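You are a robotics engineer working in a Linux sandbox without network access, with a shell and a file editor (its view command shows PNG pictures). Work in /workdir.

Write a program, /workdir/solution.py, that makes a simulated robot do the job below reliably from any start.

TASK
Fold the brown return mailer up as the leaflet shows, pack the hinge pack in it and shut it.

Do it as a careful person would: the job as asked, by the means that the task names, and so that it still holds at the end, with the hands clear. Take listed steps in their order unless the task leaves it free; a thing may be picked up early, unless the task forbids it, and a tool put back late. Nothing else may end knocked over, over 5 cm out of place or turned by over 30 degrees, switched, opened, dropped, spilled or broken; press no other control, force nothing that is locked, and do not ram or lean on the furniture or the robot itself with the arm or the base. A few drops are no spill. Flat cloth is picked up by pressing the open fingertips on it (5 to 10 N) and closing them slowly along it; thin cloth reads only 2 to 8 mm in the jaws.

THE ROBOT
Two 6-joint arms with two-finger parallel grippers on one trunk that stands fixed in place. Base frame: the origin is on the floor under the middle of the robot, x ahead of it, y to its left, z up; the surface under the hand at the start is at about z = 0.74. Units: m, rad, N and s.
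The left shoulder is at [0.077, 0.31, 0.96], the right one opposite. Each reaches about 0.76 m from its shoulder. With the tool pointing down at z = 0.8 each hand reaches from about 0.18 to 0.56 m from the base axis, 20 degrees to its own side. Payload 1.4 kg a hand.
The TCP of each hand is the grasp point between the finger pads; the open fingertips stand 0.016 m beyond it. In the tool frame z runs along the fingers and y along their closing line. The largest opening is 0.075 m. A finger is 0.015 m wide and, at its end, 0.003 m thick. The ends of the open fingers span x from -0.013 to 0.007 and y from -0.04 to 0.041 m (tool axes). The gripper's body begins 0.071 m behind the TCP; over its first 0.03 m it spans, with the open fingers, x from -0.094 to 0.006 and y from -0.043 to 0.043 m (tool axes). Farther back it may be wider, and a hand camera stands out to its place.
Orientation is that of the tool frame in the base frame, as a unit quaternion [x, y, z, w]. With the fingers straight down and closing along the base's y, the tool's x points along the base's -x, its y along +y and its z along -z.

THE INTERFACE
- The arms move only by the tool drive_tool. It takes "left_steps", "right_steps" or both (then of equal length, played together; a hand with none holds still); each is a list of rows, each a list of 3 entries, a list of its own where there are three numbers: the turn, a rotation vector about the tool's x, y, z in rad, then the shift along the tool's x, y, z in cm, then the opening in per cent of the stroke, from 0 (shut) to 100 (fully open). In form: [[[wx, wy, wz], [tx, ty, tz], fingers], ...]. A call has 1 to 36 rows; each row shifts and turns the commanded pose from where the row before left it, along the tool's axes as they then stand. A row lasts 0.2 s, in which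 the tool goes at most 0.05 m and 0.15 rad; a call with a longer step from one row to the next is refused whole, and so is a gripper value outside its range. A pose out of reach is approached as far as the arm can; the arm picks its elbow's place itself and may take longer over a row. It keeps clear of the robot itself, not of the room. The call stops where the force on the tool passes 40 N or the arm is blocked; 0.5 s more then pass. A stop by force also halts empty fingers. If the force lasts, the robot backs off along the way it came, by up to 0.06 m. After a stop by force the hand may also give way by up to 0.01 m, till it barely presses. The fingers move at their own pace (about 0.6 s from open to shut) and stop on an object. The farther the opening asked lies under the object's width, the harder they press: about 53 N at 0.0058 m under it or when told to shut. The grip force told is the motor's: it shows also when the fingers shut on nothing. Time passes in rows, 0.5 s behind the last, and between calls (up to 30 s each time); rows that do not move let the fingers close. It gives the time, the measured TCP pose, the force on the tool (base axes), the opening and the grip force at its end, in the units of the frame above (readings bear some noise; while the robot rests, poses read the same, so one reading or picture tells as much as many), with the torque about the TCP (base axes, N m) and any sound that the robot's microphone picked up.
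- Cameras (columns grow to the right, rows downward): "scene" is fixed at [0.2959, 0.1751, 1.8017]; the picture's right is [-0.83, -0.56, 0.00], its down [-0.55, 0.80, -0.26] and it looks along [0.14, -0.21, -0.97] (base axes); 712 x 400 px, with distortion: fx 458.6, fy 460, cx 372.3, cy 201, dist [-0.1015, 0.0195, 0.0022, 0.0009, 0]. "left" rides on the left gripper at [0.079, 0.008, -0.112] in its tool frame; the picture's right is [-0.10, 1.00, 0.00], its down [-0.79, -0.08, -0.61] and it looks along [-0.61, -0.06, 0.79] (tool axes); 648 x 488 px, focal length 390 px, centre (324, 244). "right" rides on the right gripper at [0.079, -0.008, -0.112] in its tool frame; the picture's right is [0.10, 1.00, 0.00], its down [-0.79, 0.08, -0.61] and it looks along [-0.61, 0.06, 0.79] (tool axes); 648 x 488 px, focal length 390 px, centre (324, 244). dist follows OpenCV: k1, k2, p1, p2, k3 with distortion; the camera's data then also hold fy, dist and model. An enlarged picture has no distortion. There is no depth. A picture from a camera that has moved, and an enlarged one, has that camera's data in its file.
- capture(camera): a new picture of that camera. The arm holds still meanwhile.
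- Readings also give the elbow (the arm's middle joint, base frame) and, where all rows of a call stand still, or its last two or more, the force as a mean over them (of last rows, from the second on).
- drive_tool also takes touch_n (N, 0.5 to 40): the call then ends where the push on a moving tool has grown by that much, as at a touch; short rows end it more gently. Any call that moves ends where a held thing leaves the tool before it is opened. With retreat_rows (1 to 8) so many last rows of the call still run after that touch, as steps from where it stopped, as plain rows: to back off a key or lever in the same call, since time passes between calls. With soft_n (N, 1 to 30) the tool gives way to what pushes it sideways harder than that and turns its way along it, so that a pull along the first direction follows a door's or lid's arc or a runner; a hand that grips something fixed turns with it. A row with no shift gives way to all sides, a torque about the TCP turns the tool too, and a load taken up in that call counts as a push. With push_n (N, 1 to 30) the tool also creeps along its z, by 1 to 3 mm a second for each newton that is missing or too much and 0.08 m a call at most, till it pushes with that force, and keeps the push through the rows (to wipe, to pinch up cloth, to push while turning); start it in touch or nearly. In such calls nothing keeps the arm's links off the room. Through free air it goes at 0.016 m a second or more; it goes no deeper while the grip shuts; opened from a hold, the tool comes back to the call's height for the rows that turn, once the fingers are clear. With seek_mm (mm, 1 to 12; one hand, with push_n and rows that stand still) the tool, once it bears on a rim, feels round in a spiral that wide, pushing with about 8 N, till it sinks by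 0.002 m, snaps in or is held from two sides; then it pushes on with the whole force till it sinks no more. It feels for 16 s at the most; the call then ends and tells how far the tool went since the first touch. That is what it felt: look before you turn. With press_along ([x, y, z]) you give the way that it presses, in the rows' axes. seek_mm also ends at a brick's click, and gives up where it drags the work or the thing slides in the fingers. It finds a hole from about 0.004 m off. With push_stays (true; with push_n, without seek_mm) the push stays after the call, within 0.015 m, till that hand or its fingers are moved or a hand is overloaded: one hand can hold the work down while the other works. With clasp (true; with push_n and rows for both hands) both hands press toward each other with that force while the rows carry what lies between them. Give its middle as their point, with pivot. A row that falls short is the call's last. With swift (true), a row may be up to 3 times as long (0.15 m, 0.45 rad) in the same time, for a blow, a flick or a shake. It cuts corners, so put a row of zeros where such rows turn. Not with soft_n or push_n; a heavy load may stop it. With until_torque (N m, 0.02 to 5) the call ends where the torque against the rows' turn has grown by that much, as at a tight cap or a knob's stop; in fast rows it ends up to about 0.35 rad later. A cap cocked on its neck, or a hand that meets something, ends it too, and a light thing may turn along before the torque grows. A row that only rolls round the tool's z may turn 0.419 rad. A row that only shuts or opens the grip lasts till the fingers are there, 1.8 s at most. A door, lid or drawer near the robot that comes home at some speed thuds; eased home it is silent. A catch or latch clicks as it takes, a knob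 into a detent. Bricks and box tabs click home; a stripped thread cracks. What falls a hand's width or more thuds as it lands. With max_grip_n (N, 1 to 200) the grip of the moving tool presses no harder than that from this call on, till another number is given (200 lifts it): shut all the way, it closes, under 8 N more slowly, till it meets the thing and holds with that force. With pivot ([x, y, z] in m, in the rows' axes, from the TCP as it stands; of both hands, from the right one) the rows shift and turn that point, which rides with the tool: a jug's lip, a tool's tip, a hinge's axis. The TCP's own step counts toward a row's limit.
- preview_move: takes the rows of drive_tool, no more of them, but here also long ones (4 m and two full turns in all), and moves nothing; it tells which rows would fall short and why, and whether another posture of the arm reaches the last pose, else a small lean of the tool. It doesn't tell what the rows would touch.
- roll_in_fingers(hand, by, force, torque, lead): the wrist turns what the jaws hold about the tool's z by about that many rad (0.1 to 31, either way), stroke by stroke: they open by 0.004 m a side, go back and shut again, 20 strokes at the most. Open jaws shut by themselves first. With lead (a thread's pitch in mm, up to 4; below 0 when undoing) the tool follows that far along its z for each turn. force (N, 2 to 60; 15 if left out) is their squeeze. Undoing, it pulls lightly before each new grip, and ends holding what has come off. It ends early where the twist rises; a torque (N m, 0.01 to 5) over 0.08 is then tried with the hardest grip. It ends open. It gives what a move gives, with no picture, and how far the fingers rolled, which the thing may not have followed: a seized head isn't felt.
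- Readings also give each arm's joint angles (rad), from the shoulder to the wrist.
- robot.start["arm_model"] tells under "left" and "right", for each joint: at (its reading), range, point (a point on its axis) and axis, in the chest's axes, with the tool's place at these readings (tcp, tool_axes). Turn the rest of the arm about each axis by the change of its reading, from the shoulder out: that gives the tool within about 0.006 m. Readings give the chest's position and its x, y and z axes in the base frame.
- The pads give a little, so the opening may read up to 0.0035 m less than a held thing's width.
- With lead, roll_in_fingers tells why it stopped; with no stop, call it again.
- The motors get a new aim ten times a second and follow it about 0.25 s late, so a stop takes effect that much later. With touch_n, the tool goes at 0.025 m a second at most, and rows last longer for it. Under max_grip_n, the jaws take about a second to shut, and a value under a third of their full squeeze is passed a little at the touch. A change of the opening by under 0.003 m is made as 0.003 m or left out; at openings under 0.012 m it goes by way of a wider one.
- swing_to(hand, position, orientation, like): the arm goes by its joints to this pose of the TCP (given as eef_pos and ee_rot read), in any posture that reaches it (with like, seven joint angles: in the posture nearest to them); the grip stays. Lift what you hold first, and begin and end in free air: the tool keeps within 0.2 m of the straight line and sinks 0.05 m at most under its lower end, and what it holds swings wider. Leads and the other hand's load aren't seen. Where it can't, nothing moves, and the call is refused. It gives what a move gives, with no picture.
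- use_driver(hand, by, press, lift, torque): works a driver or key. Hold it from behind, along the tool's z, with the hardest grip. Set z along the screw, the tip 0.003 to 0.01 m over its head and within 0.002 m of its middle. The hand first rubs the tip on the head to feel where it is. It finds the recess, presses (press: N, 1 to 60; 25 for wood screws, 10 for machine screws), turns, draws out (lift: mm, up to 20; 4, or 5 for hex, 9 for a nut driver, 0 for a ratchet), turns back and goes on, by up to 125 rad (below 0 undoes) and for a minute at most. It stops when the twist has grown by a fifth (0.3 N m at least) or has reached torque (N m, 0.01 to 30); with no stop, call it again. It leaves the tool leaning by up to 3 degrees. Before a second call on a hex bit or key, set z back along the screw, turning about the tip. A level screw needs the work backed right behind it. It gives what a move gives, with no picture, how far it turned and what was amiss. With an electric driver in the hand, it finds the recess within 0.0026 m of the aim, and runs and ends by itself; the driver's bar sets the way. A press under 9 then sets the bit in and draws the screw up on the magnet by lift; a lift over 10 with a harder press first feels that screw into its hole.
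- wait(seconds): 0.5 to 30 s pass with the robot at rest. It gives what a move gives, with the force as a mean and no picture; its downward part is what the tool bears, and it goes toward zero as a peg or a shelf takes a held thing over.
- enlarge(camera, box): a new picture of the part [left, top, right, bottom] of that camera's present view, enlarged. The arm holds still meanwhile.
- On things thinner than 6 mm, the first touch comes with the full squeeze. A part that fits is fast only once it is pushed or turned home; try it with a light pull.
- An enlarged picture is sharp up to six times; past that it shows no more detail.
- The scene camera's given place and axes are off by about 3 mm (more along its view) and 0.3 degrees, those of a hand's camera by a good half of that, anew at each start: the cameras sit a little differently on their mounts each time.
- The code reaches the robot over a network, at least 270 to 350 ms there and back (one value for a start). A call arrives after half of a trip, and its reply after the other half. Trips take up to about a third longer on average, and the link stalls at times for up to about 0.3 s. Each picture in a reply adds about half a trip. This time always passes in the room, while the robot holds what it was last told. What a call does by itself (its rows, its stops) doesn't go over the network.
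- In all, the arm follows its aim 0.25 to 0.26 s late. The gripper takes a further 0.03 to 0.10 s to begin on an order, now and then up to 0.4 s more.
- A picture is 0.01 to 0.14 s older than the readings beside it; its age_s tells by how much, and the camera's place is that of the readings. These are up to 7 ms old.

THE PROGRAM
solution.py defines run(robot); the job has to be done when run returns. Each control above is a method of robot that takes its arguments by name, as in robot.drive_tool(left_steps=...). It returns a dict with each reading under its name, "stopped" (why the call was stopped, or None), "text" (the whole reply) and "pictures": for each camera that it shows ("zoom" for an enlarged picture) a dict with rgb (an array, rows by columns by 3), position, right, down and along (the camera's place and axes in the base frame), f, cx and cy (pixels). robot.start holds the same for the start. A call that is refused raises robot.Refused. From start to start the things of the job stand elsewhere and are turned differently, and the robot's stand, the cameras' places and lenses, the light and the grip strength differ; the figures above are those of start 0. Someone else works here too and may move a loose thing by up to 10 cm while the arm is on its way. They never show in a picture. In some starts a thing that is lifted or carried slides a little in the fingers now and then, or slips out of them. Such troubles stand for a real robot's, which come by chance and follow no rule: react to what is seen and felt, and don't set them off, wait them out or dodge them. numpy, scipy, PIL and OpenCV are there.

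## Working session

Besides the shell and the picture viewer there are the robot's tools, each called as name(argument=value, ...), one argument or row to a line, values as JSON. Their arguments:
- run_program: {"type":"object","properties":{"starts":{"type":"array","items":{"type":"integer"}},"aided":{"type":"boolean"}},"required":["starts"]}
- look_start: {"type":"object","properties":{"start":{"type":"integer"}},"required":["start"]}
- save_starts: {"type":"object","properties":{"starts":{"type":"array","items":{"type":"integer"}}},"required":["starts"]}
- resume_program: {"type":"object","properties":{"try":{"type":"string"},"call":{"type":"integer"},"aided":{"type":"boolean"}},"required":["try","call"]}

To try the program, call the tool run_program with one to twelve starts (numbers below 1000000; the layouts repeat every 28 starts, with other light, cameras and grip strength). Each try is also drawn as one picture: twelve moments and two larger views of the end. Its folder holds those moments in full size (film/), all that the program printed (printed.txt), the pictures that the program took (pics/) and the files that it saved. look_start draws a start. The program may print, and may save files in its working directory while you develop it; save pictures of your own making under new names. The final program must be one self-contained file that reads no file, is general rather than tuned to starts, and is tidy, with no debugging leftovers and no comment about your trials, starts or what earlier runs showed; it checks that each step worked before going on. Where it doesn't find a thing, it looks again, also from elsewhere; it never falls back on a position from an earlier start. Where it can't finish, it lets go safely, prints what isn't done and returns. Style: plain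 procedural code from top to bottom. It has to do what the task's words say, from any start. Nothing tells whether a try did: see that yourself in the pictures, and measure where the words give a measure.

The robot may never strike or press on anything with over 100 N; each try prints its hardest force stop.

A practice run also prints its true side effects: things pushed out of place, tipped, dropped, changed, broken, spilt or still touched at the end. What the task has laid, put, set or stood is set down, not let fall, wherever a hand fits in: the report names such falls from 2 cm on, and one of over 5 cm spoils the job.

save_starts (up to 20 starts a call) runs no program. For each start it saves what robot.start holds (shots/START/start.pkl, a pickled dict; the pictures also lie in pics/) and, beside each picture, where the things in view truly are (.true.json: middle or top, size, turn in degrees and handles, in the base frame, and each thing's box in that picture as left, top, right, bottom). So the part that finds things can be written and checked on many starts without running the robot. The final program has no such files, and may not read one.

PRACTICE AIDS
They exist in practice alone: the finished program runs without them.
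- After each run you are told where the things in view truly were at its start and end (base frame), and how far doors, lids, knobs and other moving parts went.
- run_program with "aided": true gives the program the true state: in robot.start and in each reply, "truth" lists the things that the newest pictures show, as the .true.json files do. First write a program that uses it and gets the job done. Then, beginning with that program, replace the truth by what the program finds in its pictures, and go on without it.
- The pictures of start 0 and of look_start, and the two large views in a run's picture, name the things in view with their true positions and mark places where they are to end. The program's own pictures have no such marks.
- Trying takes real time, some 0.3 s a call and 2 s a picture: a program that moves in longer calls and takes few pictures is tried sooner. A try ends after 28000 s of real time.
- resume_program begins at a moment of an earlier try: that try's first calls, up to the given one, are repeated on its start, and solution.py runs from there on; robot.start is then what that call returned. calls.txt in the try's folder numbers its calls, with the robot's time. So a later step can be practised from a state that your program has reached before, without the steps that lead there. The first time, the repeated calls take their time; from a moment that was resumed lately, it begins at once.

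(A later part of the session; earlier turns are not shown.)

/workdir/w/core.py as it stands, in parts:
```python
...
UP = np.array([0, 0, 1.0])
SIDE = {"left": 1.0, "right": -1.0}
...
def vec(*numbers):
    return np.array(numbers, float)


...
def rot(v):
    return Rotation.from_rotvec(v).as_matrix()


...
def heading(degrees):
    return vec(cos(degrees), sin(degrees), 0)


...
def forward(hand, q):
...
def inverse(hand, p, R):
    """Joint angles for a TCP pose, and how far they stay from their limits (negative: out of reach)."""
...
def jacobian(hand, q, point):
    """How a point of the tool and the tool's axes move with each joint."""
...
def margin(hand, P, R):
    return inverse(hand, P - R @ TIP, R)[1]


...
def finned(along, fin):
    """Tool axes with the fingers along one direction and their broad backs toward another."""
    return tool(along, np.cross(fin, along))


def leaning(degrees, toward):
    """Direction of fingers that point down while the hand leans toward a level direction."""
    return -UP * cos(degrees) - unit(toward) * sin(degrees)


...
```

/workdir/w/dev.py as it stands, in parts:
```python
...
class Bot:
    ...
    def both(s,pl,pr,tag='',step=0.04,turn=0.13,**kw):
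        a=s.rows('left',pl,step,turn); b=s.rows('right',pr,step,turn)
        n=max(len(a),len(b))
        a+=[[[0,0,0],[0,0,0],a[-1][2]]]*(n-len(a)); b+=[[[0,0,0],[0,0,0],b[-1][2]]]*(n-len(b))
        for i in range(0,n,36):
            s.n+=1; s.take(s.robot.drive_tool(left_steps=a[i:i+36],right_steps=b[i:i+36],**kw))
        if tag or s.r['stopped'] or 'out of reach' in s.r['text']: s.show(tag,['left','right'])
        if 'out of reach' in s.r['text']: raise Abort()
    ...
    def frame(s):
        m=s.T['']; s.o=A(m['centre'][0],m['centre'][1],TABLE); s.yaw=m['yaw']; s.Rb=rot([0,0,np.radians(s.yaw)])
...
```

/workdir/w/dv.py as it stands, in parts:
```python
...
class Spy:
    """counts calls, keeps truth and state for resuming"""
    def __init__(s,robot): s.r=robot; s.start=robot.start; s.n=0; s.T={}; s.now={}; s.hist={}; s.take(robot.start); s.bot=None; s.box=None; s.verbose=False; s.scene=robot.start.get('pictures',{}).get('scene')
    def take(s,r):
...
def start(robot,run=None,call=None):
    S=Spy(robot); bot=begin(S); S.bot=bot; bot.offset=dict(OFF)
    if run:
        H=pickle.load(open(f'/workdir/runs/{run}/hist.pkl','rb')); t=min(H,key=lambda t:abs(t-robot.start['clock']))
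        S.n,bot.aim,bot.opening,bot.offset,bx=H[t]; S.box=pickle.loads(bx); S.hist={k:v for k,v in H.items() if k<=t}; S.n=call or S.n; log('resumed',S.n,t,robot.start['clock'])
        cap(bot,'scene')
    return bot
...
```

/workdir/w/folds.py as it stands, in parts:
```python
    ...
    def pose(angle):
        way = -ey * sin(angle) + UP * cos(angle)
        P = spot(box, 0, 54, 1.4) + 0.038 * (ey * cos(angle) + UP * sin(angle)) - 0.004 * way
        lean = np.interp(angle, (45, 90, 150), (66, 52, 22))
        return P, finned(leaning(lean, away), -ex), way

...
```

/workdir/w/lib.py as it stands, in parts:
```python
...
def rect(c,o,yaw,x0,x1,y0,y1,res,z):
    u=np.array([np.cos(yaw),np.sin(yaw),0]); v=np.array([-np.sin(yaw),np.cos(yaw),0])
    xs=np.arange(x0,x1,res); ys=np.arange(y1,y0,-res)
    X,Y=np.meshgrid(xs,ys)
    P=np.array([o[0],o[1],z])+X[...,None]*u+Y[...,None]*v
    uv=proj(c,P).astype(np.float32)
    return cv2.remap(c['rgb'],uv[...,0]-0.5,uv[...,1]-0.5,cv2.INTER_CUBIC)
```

```bash
cd /workdir/w; cat > t.py <<'EOF'
import pickle,numpy as np, core
from core import *
from scipy.optimize import least_squares
np.set_printoptions(linewidth=200,suppress=True,precision=1)
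def grav(h,q):
    out=np.zeros(6)
    J=jacobian(h,q,vec(-0.03,0,-0.11)); return -J[2]*10
for st in (24,52):
  D=pickle.load(open(f'cal{st}.pkl','rb'))
  for h in SIDE:
    d=[(inverse(h,p,R)[0],p,R,x,np.maximum(sd,[.0008]*3+[.003]*3),cmd) for hh,p,R,q,x,sd,n,res,cmd in D if hh==h and n>40]
    G=[grav(h,q) for q,*_ in d]
    for name,mask in (('off',[1,0,0,0]),('off+mount',[1,1,0,0]),('+grav',[1,1,1,0]),('+lash',[1,1,1,1])):
        def res(z,raw=False):
            o=[]
            for (q,p,R,x,sd,cmd),g in zip(d,G):
                p1,R1=forward(h,q+z[:6]+mask[2]*z[12:18]*g+mask[3]*z[18:24]*np.tanh(g/0.15)); p1=p1+mask[1]*R1@z[6:9]; R1=R1@rot(mask[1]*z[9:12])
                e=np.r_[p1-p-x[:3],Rotation.from_matrix(R1@R.T).as_rotvec()-x[3:]]; o.append(e if raw else e/sd)
            if raw: return np.array(o)
            return np.r_[np.ravel(o),z[:6]/0.05,z[6:9]/0.002,z[9:12]/0.004,z[12:18]/0.02,z[18:]/0.01]
        r=least_squares(res,np.zeros(24),loss='soft_l1'); e=res(r.x,True)
        print(st,h,name,'cost %.0f'%r.cost,'med mm',np.median(np.abs(e[:,:3]),0)*1000,'deg',np.degrees(np.median(np.abs(e[:,3:]),0)),'off',np.degrees(r.x[:6]),r.x[6:9]*1000,np.degrees(r.x[12:18]),np.degrees(r.x[18:]))
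EOF
python3 t.py | tr -s ' '
```

```text
24 left off cost 86 med mm [1.1 1.6 0.6] deg [0.2 0.2 0.2] off [ 0.4 -0.4 1.9 -2.3 0.5 -0.6] [0. 0. 0.] [0. 0. 0. 0. 0. 0.] [0. 0. 0. 0. 0. 0.]
24 left off+mount cost 73 med mm [0.5 1.3 0.4] deg [0.2 0.2 0.2] off [ 0.3 -0.8 2.2 -2.4 0.5 -0.7] [-1.2 -1.2 1.2] [0. 0. 0. 0. 0. 0.] [0. 0. 0. 0. 0. 0.]
24 left +grav cost 70 med mm [0.5 1.3 0.3] deg [0.3 0.2 0.2] off [ 0.3 -0. 0.9 -2.4 0.5 -0.6] [-1. -1. 0.8] [-0. -0.2 0.5 -0.9 0.2 0.7] [0. 0. 0. 0. 0. 0.]
24 left +lash cost 69 med mm [0.6 1.3 0.3] deg [0.3 0.1 0.2] off [ 0.4 -0. 1. -2.4 0.6 -0.6] [-0.9 -1. 0.7] [ 0. -0.2 0.5 -1.3 -0.3 0.1] [ 0. -0. 0. 0.2 0.2 0.2]
24 right off cost 54 med mm [0.5 0.7 1.1] deg [0.2 0.1 0.1] off [ 0.8 -1.2 1.8 -2.5 1.4 1.2] [0. 0. 0.] [0. 0. 0. 0. 0. 0.] [0. 0. 0. 0. 0. 0.]
24 right off+mount cost 39 med mm [1. 0.5 1.2] deg [0.1 0.1 0.1] off [ 0.6 -0.8 1.7 -2.7 1.2 1. ] [ 0.5 0.4 -2.7] [0. 0. 0. 0. 0. 0.] [0. 0. 0. 0. 0. 0.]
24 right +grav cost 32 med mm [0.6 0.5 0.6] deg [0.1 0.1 0.1] off [ 0.7 -2. 1.6 -2.5 1.2 1.1] [ 0.4 0.1 -2. ] [-0. 0.3 0.1 0.1 0.2 -0. ] [0. 0. 0. 0. 0. 0.]
24 right +lash cost 32 med mm [0.6 0.5 0.6] deg [0.1 0.1 0.1] off [ 0.7 -1.9 1.5 -2.5 1.2 1.1] [ 0.4 0.1 -2. ] [-0. 0.3 0.1 0.1 0.2 0. ] [-0. -0.1 0.1 0. 0. -0. ]
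52 left off cost 96 med mm [1.5 1.5 0.7] deg [0.3 0.3 0.2] off [ 0.4 -0.5 1.9 -2.4 0.6 -0.4] [0. 0. 0.] [0. 0. 0. 0. 0. 0.] [0. 0. 0. 0. 0. 0.]
52 left off+mount cost 77 med mm [0.5 1.2 0.5] deg [0.3 0.2 0.2] off [ 0.3 -0.8 2.2 -2.4 0.6 -0.5] [-2.2 -0.8 1.1] [0. 0. 0. 0. 0. 0.] [0. 0. 0. 0. 0. 0.]
52 left +grav cost 73 med mm [0.5 1.1 0.5] deg [0.3 0.1 0.2] off [ 0.4 -0.3 0.8 -2.4 0.6 -0.4] [-1.8 -0.6 0.7] [ 0. -0.1 0.6 -0.9 0.3 0.6] [0. 0. 0. 0. 0. 0.]
52 left +lash cost 72 med mm [0.6 1. 0.5] deg [0.3 0.1 0.2] off [ 0.4 -0.3 0.9 -2.4 0.6 -0.4] [-1.7 -0.6 0.8] [ 0. -0.1 0.6 -1.1 -0.3 0.1] [ 0. -0. 0. 0.1 0.2 0.2]
52 right off cost 94 med mm [0.7 2. 0.9] deg [0.4 0.3 0.2] off [ 0.3 -0.7 1.3 -2.5 0.8 0.7] [0. 0. 0.] [0. 0. 0. 0. 0. 0.] [0. 0. 0. 0. 0. 0.]
52 right off+mount cost 79 med mm [1.2 0.8 1.2] deg [0.3 0.3 0.3] off [ 0.5 -0.6 1.5 -2.6 0.8 0.8] [-2. 0.6 -1.7] [0. 0. 0. 0. 0. 0.] [0. 0. 0. 0. 0. 0.]
52 right +grav cost 77 med mm [1. 0.8 0.9] deg [0.4 0.3 0.3] off [ 0.5 -1.1 1.1 -2.6 0.8 0.8] [-1.9 0.5 -1.7] [ 0. 0.1 0.2 -0.3 0. 0.6] [0. 0. 0. 0. 0. 0.]
52 right +lash cost 76 med mm [1.1 0.9 0.9] deg [0.4 0.3 0.2] off [ 0.5 -1.1 1. -2.5 0.8 0.9] [-1.8 0.5 -1.7] [-0. 0.1 0.2 -0.4 -0.6 0.2] [-0. -0. 0. 0.1 0.3 0.2]
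```

```bash
cd /workdir/w; cat > shots.py <<'EOF'
import pickle,glob,json,numpy as np
def shot(s):
    st=pickle.load(open(f'/workdir/shots/{s}/start.pkl','rb'))
    t=json.load(open(f'/workdir/shots/{s}/pics/000_scene.true.json')); t=t if isinstance(t,list) else t['things']
    return st,{x['name']:x for x in t}
EOF
cat > t.py <<'EOF'
from shots import *; from lib import *; import cv2
from PIL import Image
T=[];K=[]
for s in range(28):
    st,d=shot(s); c=st['pictures']['scene']
    im=rect(c,(0,0),np.pi/2*0-np.pi/2,-0.5,0.6,0.05,0.95,0.004,0.742)
    f=np.log(cv2.GaussianBlur(im.astype(np.float32),(0,0),0.7)+4)
    k=(f[...,0]-f[...,2]); k2=f[...,0]-f[...,1]
    T.append(im); K.append(np.clip(np.dstack([k*300,k2*700,f.mean(2)*120-420]),0,255).astype(np.uint8))
g=lambda T:np.vstack([np.hstack(T[i:i+5]) for i in range(0,20,5)])
Image.fromarray(g(T[:20])).save('m.png'); Image.fromarray(g([np.repeat(k[...,1:2],3,2) for k in K[:20]])).save('z.png')
EOF
python3 t.py
```

```text
(no output)
```

View /workdir/w/m.png

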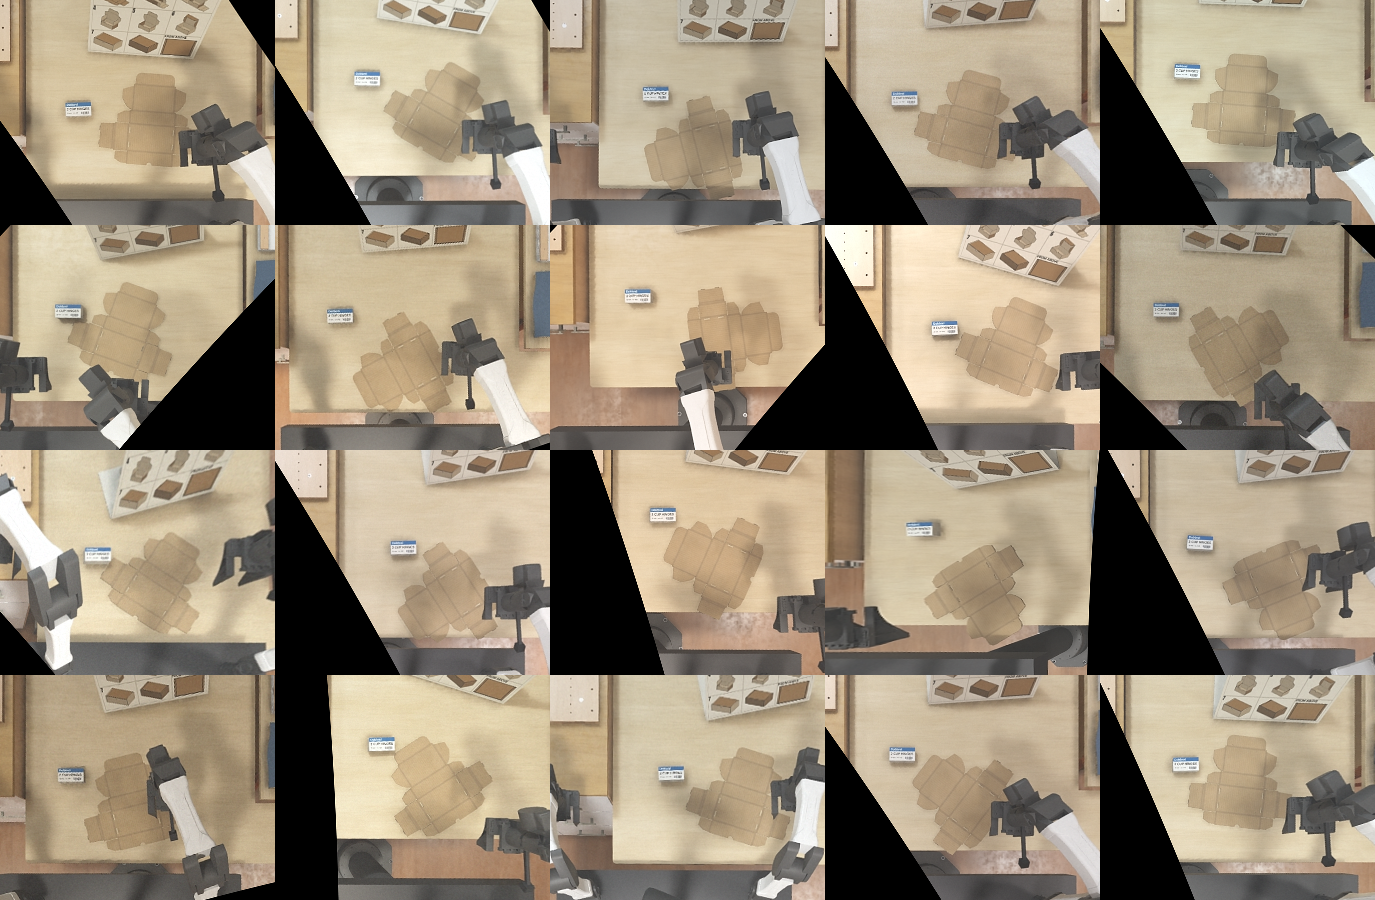

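View /workdir/w/z.png

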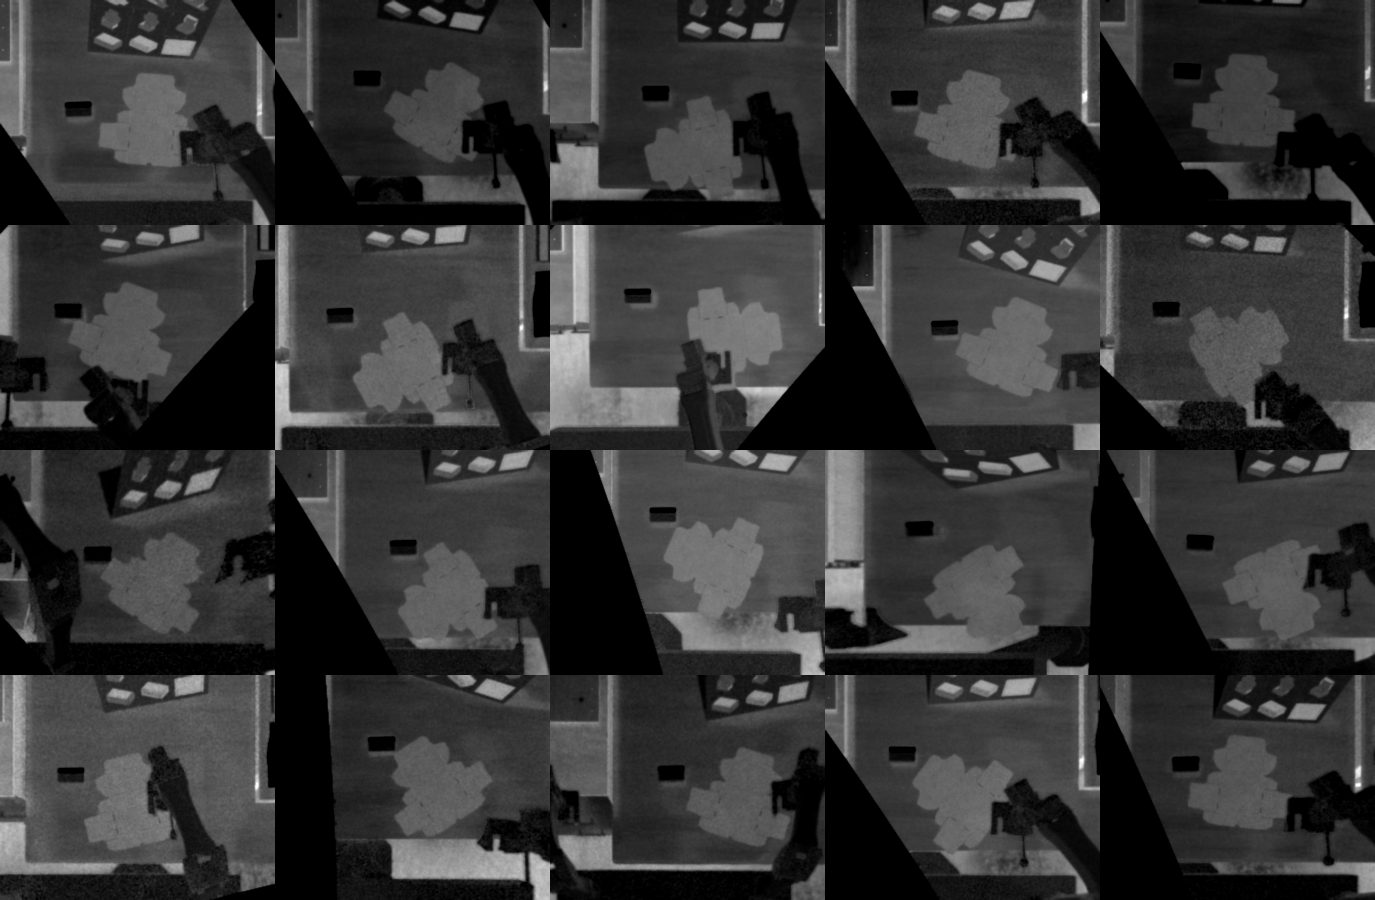

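```bash
cd /workdir/w; cat > t.py <<'EOF'
from shots import *; from lib import *; import cv2, model
from core import *
np.set_printoptions(precision=3,suppress=True,linewidth=200)
out=[]
for s in range(40):
    st,d=shot(s); c=st['pictures']['scene']; m=d['brown return mailer']
    im=rect(c,m['centre'],np.radians(m['yaw']),-0.3,0.3,-0.2,0.35,0.004,0.742)
    f=np.log(cv2.GaussianBlur(im.astype(np.float32),(0,0),0.7)+4); F=np.dstack([f[...,0]-f[...,1],f[...,0]-f[...,2],f[...,1]])
    M=np.zeros(im.shape[:2],np.uint8)
    for n,p in model.PANELS.items(): cv2.fillPoly(M,[np.int32([((x+300)/4,(350-y)/4) for x,y in p[3]])],1)
    ins=cv2.erode(M,np.ones((5,5)))>0; ring=(cv2.dilate(M,np.ones((17,17)))>0)&(cv2.dilate(M,np.ones((5,5)))==0)
    a,b=np.median(F[ins],0),np.median(F[ring],0); g=F[(F[...,1]<b[1]-0.15)&(F[...,2]>3)]
    out.append(np.r_[a,b,a-b,np.median(g,0)-b if len(g)>50 else [np.nan]*3,np.median(np.abs(F[ins]-a),0)[:2]])
out=np.array(out); print('card(3) table(3) diff(3) grey-table(3) mad'); print(np.nanpercentile(out,[0,10,50,90,100],axis=0))
for lean in (0,15,30,40,50,55,60,65):
    best=0
    for r in np.arange(0.4,0.8,0.005):
        u=heading(-20); R=finned(leaning(lean,-u),np.cross(UP,u)); R2=finned(leaning(lean,-u),u)
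        if margin('left',vec(0.06,0.3,0.758)+r*u,R)>0.03: best=r
    b2=max(r for r in np.arange(0.4,0.8,0.005) if margin('left',vec(0.06,0.3,0.752)+r*u,R2)>0.03)
    print(lean,round(best,3),round(b2,3),end=' | ')
EOF
python3 t.py; cat ../runs/061_start24/pics/382_zoom.json | tr -d ' \n'
```

```text
card(3) table(3) diff(3) grey-table(3) mad
[[ 0.055  0.211  4.922  0.001  0.099  5.013  0.046  0.092 -0.311 -0.076 -0.244 -0.86   0.003  0.006]
 [ 0.103  0.311  4.965  0.05   0.196  5.164  0.05   0.1   -0.245 -0.074 -0.235 -0.827  0.003  0.007]
 [ 0.135  0.357  5.076  0.081  0.249  5.263  0.056  0.112 -0.19  -0.063 -0.217 -0.681  0.004  0.008]
 [ 0.169  0.427  5.161  0.108  0.309  5.365  0.061  0.122 -0.14  -0.056 -0.202 -0.473  0.005  0.011]
 [ 0.199  0.482  5.229  0.143  0.37   5.462  0.066  0.133 -0.056 -0.053 -0.182 -0.011  0.019  0.037]]
0 0.525 0.485 | 15 0.595 0.55 | 30 0.655 0.62 | 40 0.695 0.66 | 50 0.725 0.7 | 55 0.735 0.715 | 60 0.745 0.73 | 65 0.755 0.74 | {"position":[0.2868,0.3673,2.1517],"right":[-0.8322,-0.5545,0.0],"down":[-0.5281,0.7926,-0.3049],"along":[0.169,-0.2537,-0.9524],"f":1905.6,"cx":200.2,"cy":156.3,"age_s":0.043}
```

```bash
mkdir -p /workdir/w/src; cd /workdir/w/src; cat > a_base.py <<'EOF'
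"""Folds the return mailer as the leaflet shows, packs the hinge pack in it and shuts it.

Places on the mailer are given in mm in its own frame: the origin lies under the middle of the base,
x points to the right wall and y to the lid. Angles are in degrees, except those of the joints.
"""
from itertools import product
from types import SimpleNamespace

import cv2
import numpy as np
from scipy.ndimage import map_coordinates
from scipy.spatial.transform import Rotation

TABLE = 0.74
UP = np.array([0, 0, 1.0])
SIDE = {"left": 1.0, "right": -1.0}
OTHER = {"left": "right", "right": "left"}
SHOULDER = {hand: np.array([0.06, 0.3 * side, 0.96]) for hand, side in SIDE.items()}
STROKE = 0.075
TIP = np.array([0, 0, 0.016])
WRIST = np.array([-0.0438, 0, -0.1666])
UPPER, FORE, FORE_OFFSET, LINK = 0.264, 0.2522, 0.24, 0.0737
LOW = np.array([-2.583, -1.536, 0.035, -1.536, 0.035, -2.059])
HIGH = np.array([3.019, 2.059, 3.054, 1.536, 3.107, 2.059])
STIFFNESS = np.array([80, 80, 80, 10, 10, 10.0])
MOST_LEAD = np.array([10, 10, 8, 3.5, 3.5, 1.2]) / STIFFNESS
CARD = 0.0028
CREASE = 2.75  # N m per rad and per metre of crease


class Trouble(Exception):
    """A step did not come out as it should."""


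# ---------------------------------------------------------------- geometry

def vec(*numbers):
    return np.array(numbers, float)


def unit(v):
    return v / np.linalg.norm(v)


def flat(v):
    return v * vec(1, 1, 0)


def rot(v):
    return cv2.Rodrigues(np.asarray(v, float))[0]


def turn(axis, degrees):
    return rot(axis * np.radians(degrees))


def sin(degrees):
    return np.sin(np.radians(degrees))


def cos(degrees):
    return np.cos(np.radians(degrees))


def wrapped(degrees):
    return (degrees + 180) % 360 - 180


def azimuth(v):
    return np.degrees(np.arctan2(v[1], v[0]))


def heading(degrees):
    return vec(cos(degrees), sin(degrees), 0)


def between(rows, count):
    """The rows of a table with evenly spaced ones put in, so many steps from each to the next."""
    rows = np.array(rows, float)
    return [a + (b - a) * i / count for a, b in zip(rows, rows[1:]) for i in range(count)] + [rows[-1]]


def tool(along, closing):
    """Tool axes with the fingers along one direction and the closing line as near another as may be."""
    z = unit(along)
    y = unit(closing - z * (closing @ z))
    return np.stack([np.cross(y, z), y, z], 1)


def finned(along, fin):
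    """Tool axes with the fingers along one direction and their broad backs toward another."""
    return tool(along, np.cross(fin, along))


def leaning(lean):
    """Direction of fingers that point down while the hand leans by a level vector of degrees."""
    return rot(np.radians(np.cross(UP, lean))) @ -UP


def fingertip(R, side, opening):
    """The tool point at the inner edge of the fingertip that lies toward a direction."""
    return TIP + vec(0, np.sign(R[:, 1] @ side) * opening / 2, 0)


# ---------------------------------------------------------------- the arms

def link_axes(yaw, pitch):
    """Axes of a link that is pitched from the vertical in the arm's plane; z runs along it."""
    return rot(UP * yaw) @ rot(vec(0, pitch, 0))


def forward(hand, q):
    s = SIDE[hand]
    yaw = -s * q[0]
    last = link_axes(yaw, q[1] + q[2] + q[3])
    wrist = (SHOULDER[hand] + 0.02 * heading(np.degrees(yaw)) + UPPER * link_axes(yaw, q[1])[:, 2]
             + FORE * link_axes(yaw, q[1] + q[2] - FORE_OFFSET)[:, 2] + LINK * last[:, 2])
    R = last @ rot(vec(-s * (q[4] - np.pi / 2), 0, 0)) @ rot(vec(0, 0, -s * q[5]))
    return wrist - R @ WRIST, R


def inverse(hand, p, R):
    """Joint angles for a TCP pose, and how far they stay from their limits (negative: out of reach)."""
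    s = SIDE[hand]
    v = p + R @ WRIST - SHOULDER[hand]
    yaw = np.arctan2(v[1], v[0])
    z = rot(-UP * yaw) @ R[:, 2]
    pitch = np.arctan2(z[0], z[2]) % (2 * np.pi)
    swing = np.arcsin(np.clip(-z[1], -1, 1))
    M = (link_axes(yaw, pitch) @ rot(vec(swing, 0, 0))).T @ R
    out, high = np.hypot(v[0], v[1]) - 0.02 - LINK * np.sin(pitch), v[2] - LINK * np.cos(pitch)
    span = np.hypot(out, high)
    bend = np.arccos(np.clip((span ** 2 - UPPER ** 2 - FORE ** 2) / (2 * UPPER * FORE), -1, 1))
    shoulder = np.arctan2(out, high) - np.arctan2(FORE * np.sin(bend), UPPER + FORE * np.cos(bend))
    elbow = bend + FORE_OFFSET
    q = vec(-s * yaw, shoulder, elbow, pitch - shoulder - elbow, np.pi / 2 - s * swing, -s * np.arctan2(M[1, 0], M[0, 0]))
    return q, min((q - LOW).min(), (HIGH - q).min(), (UPPER + FORE - span) * 10)


def jacobian(hand, q, point=TIP):
    """How a point of the tool and the tool's axes move with each joint."""
    p, R = forward(hand, q)
    columns = []
    for step in np.eye(6) * 1e-5:
        p1, R1 = forward(hand, q + step)
        columns.append(np.r_[p1 - p + (R1 - R) @ point, Rotation.from_matrix(R1 @ R.T).as_rotvec()] / 1e-5)
    return np.array(columns).T


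def margin(hand, P, R):
    """How well the arm reaches a pose of the fingertips, and keeps its wrist and camera off the trunk."""
    nearest = min((P + R @ (point - TIP))[0] - size for point, size in ((WRIST, 0.04), (vec(0.079, 0, -0.112), 0.025)))
    return min(inverse(hand, P - R @ TIP, R)[1], (nearest - 0.17) * 10)


def read_pose(bot, hand):
    return np.array(bot.reply[hand + "_eef_pos"]), Rotation.from_quat(bot.reply[hand + "_ee_rot"]).as_matrix()


def joints(bot, hand):
    return inverse(hand, *read_pose(bot, hand))[0]


def where(bot, hand, point=TIP):
    """Calibrated place of a tool point, and the tool's axes."""
    p, R = forward(hand, joints(bot, hand) + bot.offset[hand])
    return p + R @ point, R


def gap(bot, hand):
    return bot.reply[hand + "_finger_gap"]


def aim_at(hand, q, opening=None):
    return (*forward(hand, np.clip(q, LOW + 0.02, HIGH - 0.02)), opening)


def goal(bot, hand, P, R, opening=None, force=None, moment=None, point=TIP):
    """The aim that brings a tool point to P while the soft arm exerts a force and a moment there."""
    q, room = inverse(hand, P - R @ point, R)
    if room < -0.06:
        raise Trouble(f"the {hand} hand can't reach {np.round(P, 2)}")
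    wrench = np.r_[np.zeros(3) if force is None else force, np.zeros(3) if moment is None else moment]
    if wrench.any():
        q = q + jacobian(hand, q, point).T @ wrench / STIFFNESS
    return aim_at(hand, q - bot.offset[hand], opening)


def shifted(bot, hand, shift=np.zeros(3), opening=None):
    p, R = bot.aim[hand]
    return p + shift, R, opening


def slack(bot, hand, shift=np.zeros(3), opening=None):
    """The aim that lets the hand's push go, shifted."""
    p, R = read_pose(bot, hand)
    return p + shift, R, opening


def swung(bot, hand, end):
    """A path by the joints from the present aim to another, which doesn't dip below the lower of the two."""
    q0, q1 = inverse(hand, *bot.aim[hand])[0], inverse(hand, *end[:2])[0]
    count = int(np.abs(q1 - q0).max() / 0.25) + 1
    floor = min(bot.aim[hand][0][2], end[0][2])
    path = [forward(hand, q0 + (q1 - q0) * i / count) for i in range(1, count)]
    return [(p + UP * max(0, floor - p[2]), R, end[2]) for p, R in path] + [end]


def rows_for(bot, hand, path, step, swing):
    p0, R0 = bot.aim[hand]
    rows = []
    for p1, R1, opening in path:
        if opening is not None:
            bot.opening[hand] = float(np.clip(opening / STROKE * 100, 0, 100))
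        spin = Rotation.from_matrix(R0.T @ R1).as_rotvec()
        count = int(max(1, np.ceil(np.linalg.norm(p1 - p0) / step), np.ceil(np.linalg.norm(spin) / swing)))
        for i in range(count):
            shift = (R0 @ rot(spin * i / count)).T @ (p1 - p0) / count
            rows.append([(spin / count).tolist(), (shift * 100).tolist(), bot.opening[hand]])
        p0, R0 = p1, R1
    bot.aim[hand] = p0, R0
    return rows


def drive(bot, paths, step=0.04, swing=0.13, **options):
    """Plays paths of aims (place, axes, opening), given by hand, together."""
    rows = {hand: rows_for(bot, hand, path, step, swing) for hand, path in paths.items()}
    count = max(len(r) for r in rows.values())
    for hand in rows:
        rows[hand] += [[[0, 0, 0], [0, 0, 0], bot.opening[hand]]] * (count - len(rows[hand]))
    for i in range(0, count, 36):
        bot.reply = bot.robot.drive_tool(**{hand + "_steps": r[i:i + 36] for hand, r in rows.items()}, **options)
        bot.clicks += bot.reply["text"].count("click")
        if bot.reply["stopped"] or "out of reach" in bot.reply["text"]:
            for hand in rows:
                bot.aim[hand] = read_pose(bot, hand)
            if "left the tool" not in bot.reply["text"]:
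                raise Trouble("a move was cut short")
            return


def move(bot, hand, path, **options):
    drive(bot, {hand: path}, **options)


def trace(bot, paths, steady=None):
    """Takes the fingertips through poses (place, axes, opening), given by hand, against whatever resists.

    After each step the joints are aimed further by what they have fallen short. A steady hand keeps its place.
    """
    count = max(len(path) for path in paths.values())
    if steady:
        paths = {**paths, steady: [(*where(bot, steady), None)] * count}
    lead = {hand: inverse(hand, *bot.aim[hand])[0] - joints(bot, hand) for hand in paths}
    for i in range(count):
        wanted = {hand: inverse(hand, *goal(bot, hand, *path[i])[:2])[0] for hand, path in paths.items()}
        drive(bot, {hand: [aim_at(hand, q + lead[hand], paths[hand][i][2])] for hand, q in wanted.items()}, step=0.015, swing=0.1)
        for hand, q in wanted.items():
            lead[hand] = np.clip(lead[hand] + 0.8 * (q - joints(bot, hand)), -MOST_LEAD, MOST_LEAD)


def settle(bot, hand, P, R):
    """In free air, takes out what the joints' friction leaves of the way to a pose."""
    for _ in range(3):
        if np.linalg.norm(P - where(bot, hand)[0]) < 0.0015:
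            break
        trace(bot, {hand: [(P, R, None)]})


def come_to(bot, hand, P, R, opening, *detour):
    """Swings the hand to P plus the first of some shifts, and goes on by the others to P."""
    move(bot, hand, swung(bot, hand, goal(bot, hand, P + detour[0], R, opening))
         + [goal(bot, hand, P + shift, R) for shift in detour[1:]] + [goal(bot, hand, P, R)], step=0.03)
    settle(bot, hand, P, R)


def withdraw(bot, hand, back, up=0.0):
    R = read_pose(bot, hand)[1]
    move(bot, hand, [slack(bot, hand), slack(bot, hand, up * UP - back * R[:, 2])], step=0.025)


def park(bot, *hands):
    R = finned(-UP, heading(0))
    drive(bot, {hand: swung(bot, hand, goal(bot, hand, vec(0.30, 0.36 * SIDE[hand], 0.92), R)) for hand in hands})


def wait(bot, seconds):
    bot.reply = bot.robot.wait(seconds=seconds)


EOF
cat > b_see.py <<'EOF'
# ---------------------------------------------------------------- the things' shapes

def mailer_panels():
    """For each panel: its parent, a point and the direction of its crease, and its outline in the flat blank."""
    panels = {"base": (None, None, None, [(-93, -54), (93, -54), (93, 54), (-93, 54)]),
              "front": ("base", (0, -54), (-1, 0), [(-90.5, -54), (-90.5, -107), (90.5, -107), (90.5, -54)]),
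              "back": ("base", (0, 54), (1, 0), [(-90.5, 54), (90.5, 54), (90.5, 107), (-90.5, 107)]),
              "lid": ("back", (0, 107.1), (1, 0), [(-83, 107), (83, 107), (83, 212), (-83, 212)]),
              "flap": ("lid", (0, 211.5), (1, 0), [(-78, 212), (78, 212), (78, 239), (72, 254), (56, 260.6),
                                                   (-56, 260.6), (-72, 254), (-78, 239)])}
    ear = [(90.5, 57), (138, 57), (140.5, 60), (140.5, 88), (116, 103), (90.5, 105)]
    wing = [(83, 110.5), (96, 114), (108, 124), (119, 139), (127, 153.5), (127, 191), (83, 206)]
    for hand, side in SIDE.items():
        for name, parent, x, outline in (
                ("front ear", "front", 90, [(x, -y) for x, y in ear]), ("back ear", "back", 90, ear), ("wing", "lid", 82, wing),
                ("outer", "base", 93.3, [(93.3, -55.8), (146.3, -55.8), (146.3, 55.8), (93.3, 55.8)]),
                ("top", hand + " outer", 146.3, [(146.3, -51.5), (153.3, -51.3), (153.3, 51.3), (146.3, 51.5)]),
                ("inner", hand + " top", 153.3, [(153.3, -51.3), (205.2, -48.6), (205.2, 48.6), (153.3, 51.3)])):
            panels[hand + " " + name] = parent, (-side * x, 0), (0, side), [(-side * x, y) for x, y in outline]
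    return panels


MAILER = SimpleNamespace(panels=mailer_panels(), thickness=CARD)
PACK = SimpleNamespace(panels={"pack": (None, None, None, [(-50, -26), (50, -26), (50, 26), (-50, 26)])}, thickness=0.026)


def placed(shape, x, y, yaw):
    return SimpleNamespace(shape=shape, origin=vec(x, y, TABLE), axes=turn(UP, yaw), angles={})


def yaw_of(thing):
    return azimuth(thing.axes[:, 0])


def spot(thing, x, y, z=0.0):
    """The place of a point given in mm in a thing's frame."""
    return thing.origin + thing.axes @ vec(x, y, z) / 1000


def corners(thing):
    """The corners of each panel, on both of its faces."""
    frames, found = {}, {}
    for name, (parent, point, axis, outline) in thing.shape.panels.items():
        R, p = frames.get(parent, (thing.axes, thing.origin))
        if name in thing.angles:
            hinge, Q = vec(*point, CARD * 500) / 1000, turn(vec(*axis, 0), thing.angles[name])
            R, p = R @ Q, p + R @ (hinge - Q @ hinge)
        frames[name] = R, p
        found[name] = p + vec(*[(x / 1000, y / 1000, z) for z in (0, thing.shape.thickness) for x, y in outline]) @ R.T
    return found


def nudged(thing, change, loose=()):
    """A copy of a thing, shifted (m), turned (rad) and with its loose creases bent (degrees) by a list of numbers."""
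    angles = {**thing.angles, **{name: thing.angles.get(name, 0) + more for name, more in zip(loose, change[6:])}}
    return SimpleNamespace(shape=thing.shape, origin=thing.origin + change[:3], axes=rot(change[3:6]) @ thing.axes, angles=angles)


# ---------------------------------------------------------------- seeing

def view_of(bot, camera, picture):
    """A picture's redness and yellowness, which tell card, wood and grey apart in any light, and where it was taken from."""
    logs = np.log(cv2.GaussianBlur(picture["rgb"].astype(np.float32), (0, 0), 1.0) + 4)
    view = SimpleNamespace(camera=camera, red=logs[..., 0] - logs[..., 1], yellow=logs[..., 0] - logs[..., 2],
                           f=picture["f"], centre=vec(picture["cx"], picture["cy"]), place=vec(*picture["position"]),
                           axes=np.stack([picture["right"], picture["down"], picture["along"]], 1))
    if camera in SIDE:
        p, R = read_pose(bot, camera)
        view.joints, view.place, view.axes = joints(bot, camera), R.T @ (view.place - p), R.T @ view.axes
    return view


def lens(view, offset, mount):
    """A view's calibrated projection: from places to pixels and depths."""
    p, R = forward(view.camera, view.joints + offset[view.camera]) if view.camera in SIDE else (np.zeros(3), np.eye(3))
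    place, axes = p + R @ (view.place + mount[view.camera][:3]), R @ rot(mount[view.camera][3:]) @ view.axes

    def project(points):
        seen = (points - place) @ axes
        return view.centre + view.f * seen[..., :2] / np.maximum(seen[..., 2:], 0.01), seen[..., 2]
    return project


def scene_view(bot, centre, radius):
    """An enlarged picture of what lies within a radius of a place."""
    whole = bot.robot.start["pictures"]["scene"]
    pixel, depth = lens(view_of(bot, "scene", whole), bot.offset, bot.mount)(centre)
    size = whole["rgb"].shape[1::-1]
    low, high = (np.clip(pixel + sign * radius * whole["f"] / depth, 0, size) for sign in (-1, 1))
    return view_of(bot, "scene", bot.robot.enlarge(camera="scene", box=[int(n) for n in (*low, *high)])["pictures"]["zoom"])


def hand_view(bot, hand):
    return view_of(bot, hand, bot.robot.capture(camera=hand)["pictures"][hand])


def sampled(image, pixels):
    return map_coordinates(image, [pixels[..., 1] - 0.5, pixels[..., 0] - 0.5], order=1, cval=np.nan)


def wood_tint(red, yellow):
    """Redness and yellowness of the bare table, from pixels that mostly show it."""
    near = np.abs(yellow - np.nanpercentile(yellow, 55)) < 0.06
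    return np.median(red[near]), np.median(yellow[near])


def silhouette(view, project, thing):
    """The pixels that a thing covers, and each panel's outline as numbers of its corners."""
    mask, outlines, first = np.zeros(view.red.shape, np.uint8), [], 0
    for name, points in corners(thing).items():
        pixels, depth = project(points)
        if depth.min() > 0.02:
            hull = cv2.convexHull(pixels.astype(np.float32), returnPoints=False)[:, 0]
            cv2.fillConvexPoly(mask, np.int32((pixels[hull] - 0.5) * 16), 1, shift=4)
            outlines.append((name, first + hull))
        first += len(points)
    return mask, outlines


def likeness(view, mask, shape):
    """For each pixel 1 where it has the shape's colour, 0 on the table, and no number where the robot hides both."""
    away = cv2.distanceTransform(1 - mask, cv2.DIST_L2, 3)
    around = (away > 6) & (away < 70)
    if around.sum() < 200:
        return np.full(mask.shape, np.nan)
    red, yellow = wood_tint(view.red[around], view.yellow[around])
    if shape is PACK:
        return np.clip((yellow - view.yellow) / 0.2, 0, 1)
    grey = cv2.dilate(np.uint8(view.yellow < yellow - 0.12), np.ones((5, 5)))
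    return np.where(grey, np.nan, np.clip((view.red - red) / 0.056, -0.3, 1.5))


def find_edges(view, project, thing, reach):
    """Looks for the thing's silhouette within some metres of where it should be."""
    mask, outlines = silhouette(view, project, thing)
    points = np.concatenate(list(corners(thing).values()))
    pixels, depth = project(points)
    samples = [(a, b, t, name) for name, hull in outlines for a, b in zip(hull, np.roll(hull, -1))
               for count in [int(min(np.linalg.norm(points[b] - points[a]) / 0.005, np.linalg.norm(pixels[b] - pixels[a]) / 4))]
               for t in (np.arange(count) + 0.5) / max(count, 1)]
    a, b, t, names = (np.array(column) for column in zip(*samples or [(0, 1, 0.5, "")]))
    at, deep = project(points[a] + (points[b] - points[a]) * t[:, None])
    normal = (pixels[b] - pixels[a])[:, ::-1] * vec(1, -1)
    normal /= np.linalg.norm(normal, axis=1, keepdims=True)
    across = lambda image, steps: sampled(image, at[:, None] + steps[:, None] * normal[:, None])
    free = across(mask.astype(np.float32), vec(1.5, 3, 6)).sum(1) < 0.3
    span = max(3, int(reach * view.f / max(np.median(deep), 0.1)))
    steps = np.arange(-span - 4, span + 4.1, 0.5)
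    profile = across(likeness(view, mask, thing.shape), steps)
    drop = sum(profile[:, 8 - k:len(steps) - 8 - k] - profile[:, 8 + k:len(steps) - 8 + k] for k in (2, 4, 6, 8)) / 4
    best = (np.nan_to_num(drop) - 0.15 * np.abs(steps[8:-8]) / span).argmax(1)
    hit = free & (np.nan_to_num(drop[np.arange(len(best)), best]) > 0.4)
    return SimpleNamespace(a=a[hit], b=b[hit], t=t[hit, None], normal=normal[hit], names=names[hit],
                           pixels=(at + steps[8:-8][best, None] * normal)[hit],
                           in_sight=names[free & np.isfinite(drop[:, 2 * span])])


def misfit(project, points, edges):
    """How many pixels a thing's outline lies off the edges that were found."""
    pixels = project(points[edges.a] + (points[edges.b] - points[edges.a]) * edges.t)[0]
    return ((pixels - edges.pixels) * edges.normal).sum(1)


def solve(residuals, x, spread, scale):
    """Robust least squares over numbers that are expected near zero; gives them and their uncertainty."""
    for _ in range(5):
        r = residuals(x)
        J = np.stack([residuals(x + step) - r for step in np.diag(spread) * 0.01], 1) * 100
        weight = 0.15 / (1 + (r / scale) ** 2)
        covariance = np.linalg.inv(J.T * weight @ J + np.eye(len(x)))
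        x = x - spread * (covariance @ (J.T @ (weight * r) + x / spread))
    return x, spread * np.sqrt(np.diag(covariance))


def fit(bot, views, thing, spread, loose=(), reach=0.02):
    """Fits a thing's pose and its loose creases to its silhouette in some views."""
    lenses = [lens(view, bot.offset, bot.mount) for view in views]
    change = np.zeros(len(spread))

    def residuals(change):
        points = np.concatenate(list(corners(nudged(thing, change, loose)).values()))
        return np.concatenate([misfit(project, points, found) for project, found in zip(lenses, edges)])

    for near in np.geomspace(reach, 0.003, 5):
        edges = [find_edges(view, project, nudged(thing, change, loose), near) for view, project in zip(views, lenses)]
        change, doubt = solve(residuals, change, spread, near * 350)
    agreeing = np.concatenate([found.names for found in edges])[np.abs(residuals(change)) < 3]
    in_sight = np.concatenate([found.in_sight for found in edges])
    return SimpleNamespace(thing=nudged(thing, change, loose), doubt=doubt, edges=edges, agreeing=agreeing, in_sight=in_sight,
                           share=len(agreeing) / max(len(in_sight), 1))


LYING = vec(0.03, 0.03, 1e-5, 1e-5, 1e-5, 0.2)
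CELL = 0.004
MAP_X, MAP_Y = np.arange(0.1, 0.86, CELL), np.arange(-0.66, 0.56, CELL)


def top_view(bot, view, height):
    """Maps of how much redder and yellower than the table a view shows a level plane."""
    places = np.stack(np.broadcast_arrays(MAP_X[:, None], MAP_Y, TABLE + height), -1)
    pixels, depth = lens(view, bot.offset, bot.mount)(places)
    red, yellow = (np.where(depth > 0.02, sampled(image, pixels), np.nan) for image in (view.red, view.yellow))
    middle = (np.abs(places[..., 0] - 0.52) < 0.2) & (np.abs(places[..., 1] + 0.12) < 0.35)
    tint = wood_tint(red[middle], yellow[middle])
    return red - tint[0], yellow - tint[1]


def search(score, shape, band, yaws):
    """The pose at which a flat shape covers the most of a map's score, and a band round it the least."""
    half = int(np.abs([panel[3][i] for panel in shape.panels.values() for i in range(len(panel[3]))]).max() / 1000 / CELL * 1.15) + band
    padded, best = np.pad(np.float32(score), half), (-np.inf, None)
    for yaw in yaws:
        inside = np.zeros((2 * half + 1,) * 2, np.uint8)
        for points in corners(placed(shape, 0, 0, yaw)).values():
            cv2.fillConvexPoly(inside, cv2.convexHull(np.int32(np.round(points[:, 1::-1] / CELL) + half)), 1)
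        around = cv2.dilate(inside, np.ones((2 * band + 1,) * 2)) - inside
        _, value, _, (j, i) = cv2.minMaxLoc(cv2.matchTemplate(padded, np.float32(inside / inside.sum() - around / around.sum()), cv2.TM_CCORR))
        if value > best[0]:
            best = value, placed(shape, MAP_X[i], MAP_Y[j], yaw)
    return best


def is_wood(red, yellow):
    return (np.abs(red) < 0.028) & (np.abs(yellow) < 0.09)


def is_card(red, yellow):
    return (red >= 0.028) & (red < 0.09) & (yellow > 0.04)


def spot_blank(bot, view):
    red, yellow = top_view(bot, view, CARD)
    value, blank = search(1.0 * is_card(red, yellow) - is_wood(red, yellow), MAILER, 5, range(0, 360, 4))
    return blank if value > 0.8 else None


def spot_pack(bot, view):
    """The pack is a patch of white with a blue stripe, with the table all round it."""
    red, yellow = top_view(bot, view, PACK.thickness * 0.8)
    blue = cv2.boxFilter(np.float32(yellow < -0.42), -1, (21, 21))
    score = np.where(yellow < -0.1, np.where(blue > 0.02, 1.0, 0.3), np.isnan(yellow) * 0.3)
    value, pack = search(score, PACK, 5, range(0, 180, 6))
    return pack if value > 0.55 else None


EOF
cat > ../mk <<'EOF'
#!/bin/bash
cat /workdir/w/src/[a-z]_*.py > /workdir/w/final.py
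EOF
chmod +x ../mk; ../mk; cd ..; cat > t.py <<'EOF'
from shots import *; from final import *; import time
def undist(c):
    K=np.array([[c['f'],0,c['cx']-.5],[0,c['fy'],c['cy']-.5],[0,0,1]]); k=1.5; N=np.array([[c['f']*k,0,c['cx']*k-.5],[0,c['f']*k,c['cy']*k-.5],[0,0,1]])
    m=cv2.initUndistortRectifyMap(K,c['dist'],None,N,(int(712*k),int(400*k)),cv2.CV_32F)
    return dict(c,rgb=cv2.remap(c['rgb'],*m,cv2.INTER_CUBIC),f=c['f']*k,cx=c['cx']*k,cy=c['cy']*k)
bot=SimpleNamespace(offset={h:np.zeros(6) for h in SIDE},mount={h:np.zeros(6) for h in ('left','right','scene')})
for s in range(40):
    st,d=shot(s); v=view_of(bot,'scene',undist(st['pictures']['scene'])); t0=time.time(); o=f'{s}'
    for f,n,per in ((spot_blank,'brown return mailer',360),(spot_pack,'hinge pack',180)):
        b=f(bot,v); m=d[n]
        if b is None: o+=' NONE'; continue
        r=fit(bot,[v],b,LYING,reach=0.012); e=(r.thing.origin-m['centre'])[:2]*1000
        o+=' | %.0f %.0f y%.1f sh%.2f n%d'%(*e,(yaw_of(r.thing)-m['yaw']+per/2)%per-per/2,r.share,len(r.agreeing))
    print(o,'%.1fs'%(time.time()-t0),end='\n' if s%2 else '     ')
EOF
python3 t.py
```

```text
0 | 2 -2 y0.6 sh1.00 n168 | 5 1 y0.6 sh1.00 n49 0.4s     1 | -1 -0 y0.3 sh0.98 n176 | 2 1 y0.1 sh1.00 n49 0.5s
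2 | -4 8 y-0.7 sh0.91 n134 | 0 8 y-0.2 sh1.00 n39 0.6s     3 | 4 0 y0.0 sh0.99 n182 | 7 1 y-0.1 sh1.00 n54 0.5s
4 | 2 10 y-0.4 sh1.00 n189 | 5 9 y0.0 sh1.00 n52 0.4s     5 | -2 4 y0.5 sh0.98 n216 | 1 9 y-0.3 sh0.98 n50 0.4s
6 | 3 -3 y-0.0 sh1.00 n147 | 5 1 y1.0 sh1.00 n37 0.5s     7 | 3 -0 y-0.2 sh0.99 n155 | 4 5 y1.1 sh1.00 n41 0.6s
8 | 4 10 y0.2 sh1.00 n206 | 5 10 y0.2 sh1.00 n52 0.6s     9 | -2 -1 y-0.3 sh0.93 n163 | 3 -1 y-0.3 sh1.00 n44 0.6s
10 | 1 -1 y0.2 sh0.99 n147 | 7 -1 y-0.9 sh0.95 n40 0.4s     11 | 0 -1 y0.1 sh0.85 n152 | 3 -2 y-0.5 sh1.00 n47 0.5s
12 | 1 6 y-0.8 sh0.94 n204 | 5 3 y-0.2 sh1.00 n54 0.5s     13 | -1 1 y-0.4 sh0.78 n124 | 2 25 y1.5 sh0.70 n21 0.4s
14 | -0 2 y0.0 sh0.98 n169 | 2 2 y-0.4 sh1.00 n54 0.5s     15 | -2 3 y-0.6 sh0.97 n118 | 2 6 y-0.0 sh1.00 n39 0.6s
16 | -6 1 y-0.1 sh0.97 n195 | -2 -1 y-0.7 sh1.00 n54 0.6s     17 | -5 4 y-0.3 sh0.99 n140 | 0 4 y0.4 sh1.00 n38 0.5s
18 | -1 6 y-0.2 sh0.94 n177 | 4 6 y0.5 sh1.00 n54 0.5s     19 | 2 2 y0.4 sh0.98 n192 | 5 1 y0.4 sh1.00 n54 0.5s
20 | 1 5 y0.1 sh0.98 n205 | 4 4 y-0.3 sh1.00 n54 0.5s     21 | 0 -0 y0.2 sh0.98 n184 | 4 -1 y-0.7 sh1.00 n53 0.5s
22 | 2 4 y0.2 sh0.97 n223 | 4 8 y0.7 sh0.73 n32 0.5s     23 | -8 4 y0.1 sh0.86 n115 | -2 3 y0.6 sh1.00 n39 0.5s
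24 | -11 8 y-0.7 sh0.99 n132 | -7 5 y-0.7 sh1.00 n38 0.5s     25 | 2 3 y0.2 sh0.96 n171 | 5 4 y0.8 sh1.00 n48 0.5s
26 | 1 -4 y-0.2 sh1.00 n136 | 3 -4 y0.1 sh1.00 n36 0.4s     27 | -2 -8 y-0.6 sh0.99 n171 | 2 -7 y-0.1 sh1.00 n50 0.5s
28 | 1 2 y0.6 sh0.98 n168 | 5 3 y0.2 sh1.00 n46 0.5s     29 | -10 -0 y0.3 sh0.98 n146 | -6 -0 y0.1 sh1.00 n45 0.4s
30 | 4 -2 y-0.6 sh0.90 n109 | 8 -2 y-1.4 sh1.00 n32 0.5s     31 | -3 -1 y-0.2 sh0.98 n172 | 1 -1 y-0.2 sh1.00 n52 0.5s
32 | -2 1 y-0.3 sh0.98 n165 | 0 3 y0.1 sh1.00 n42 0.5s     33 | 0 -4 y0.4 sh0.99 n163 | 4 -4 y0.3 sh1.00 n44 0.5s
34 | 0 1 y-0.5 sh0.97 n175 | 4 0 y0.6 sh1.00 n50 0.5s     35 | -5 -1 y-0.3 sh1.00 n143 | -2 1 y0.2 sh1.00 n40 0.5s
36 | -1 -9 y-0.0 sh0.99 n203 | 2 -7 y-0.5 sh1.00 n51 0.5s     37 | -3 5 y0.3 sh0.92 n219 | 0 8 y0.1 sh0.82 n51 0.5s
38 | -2 1 y0.3 sh1.01 n156 | 2 0 y-0.2 sh1.00 n40 0.5s     39 | -2 2 y0.4 sh0.90 n139 | 0 4 y0.8 sh1.00 n43 0.5s
```

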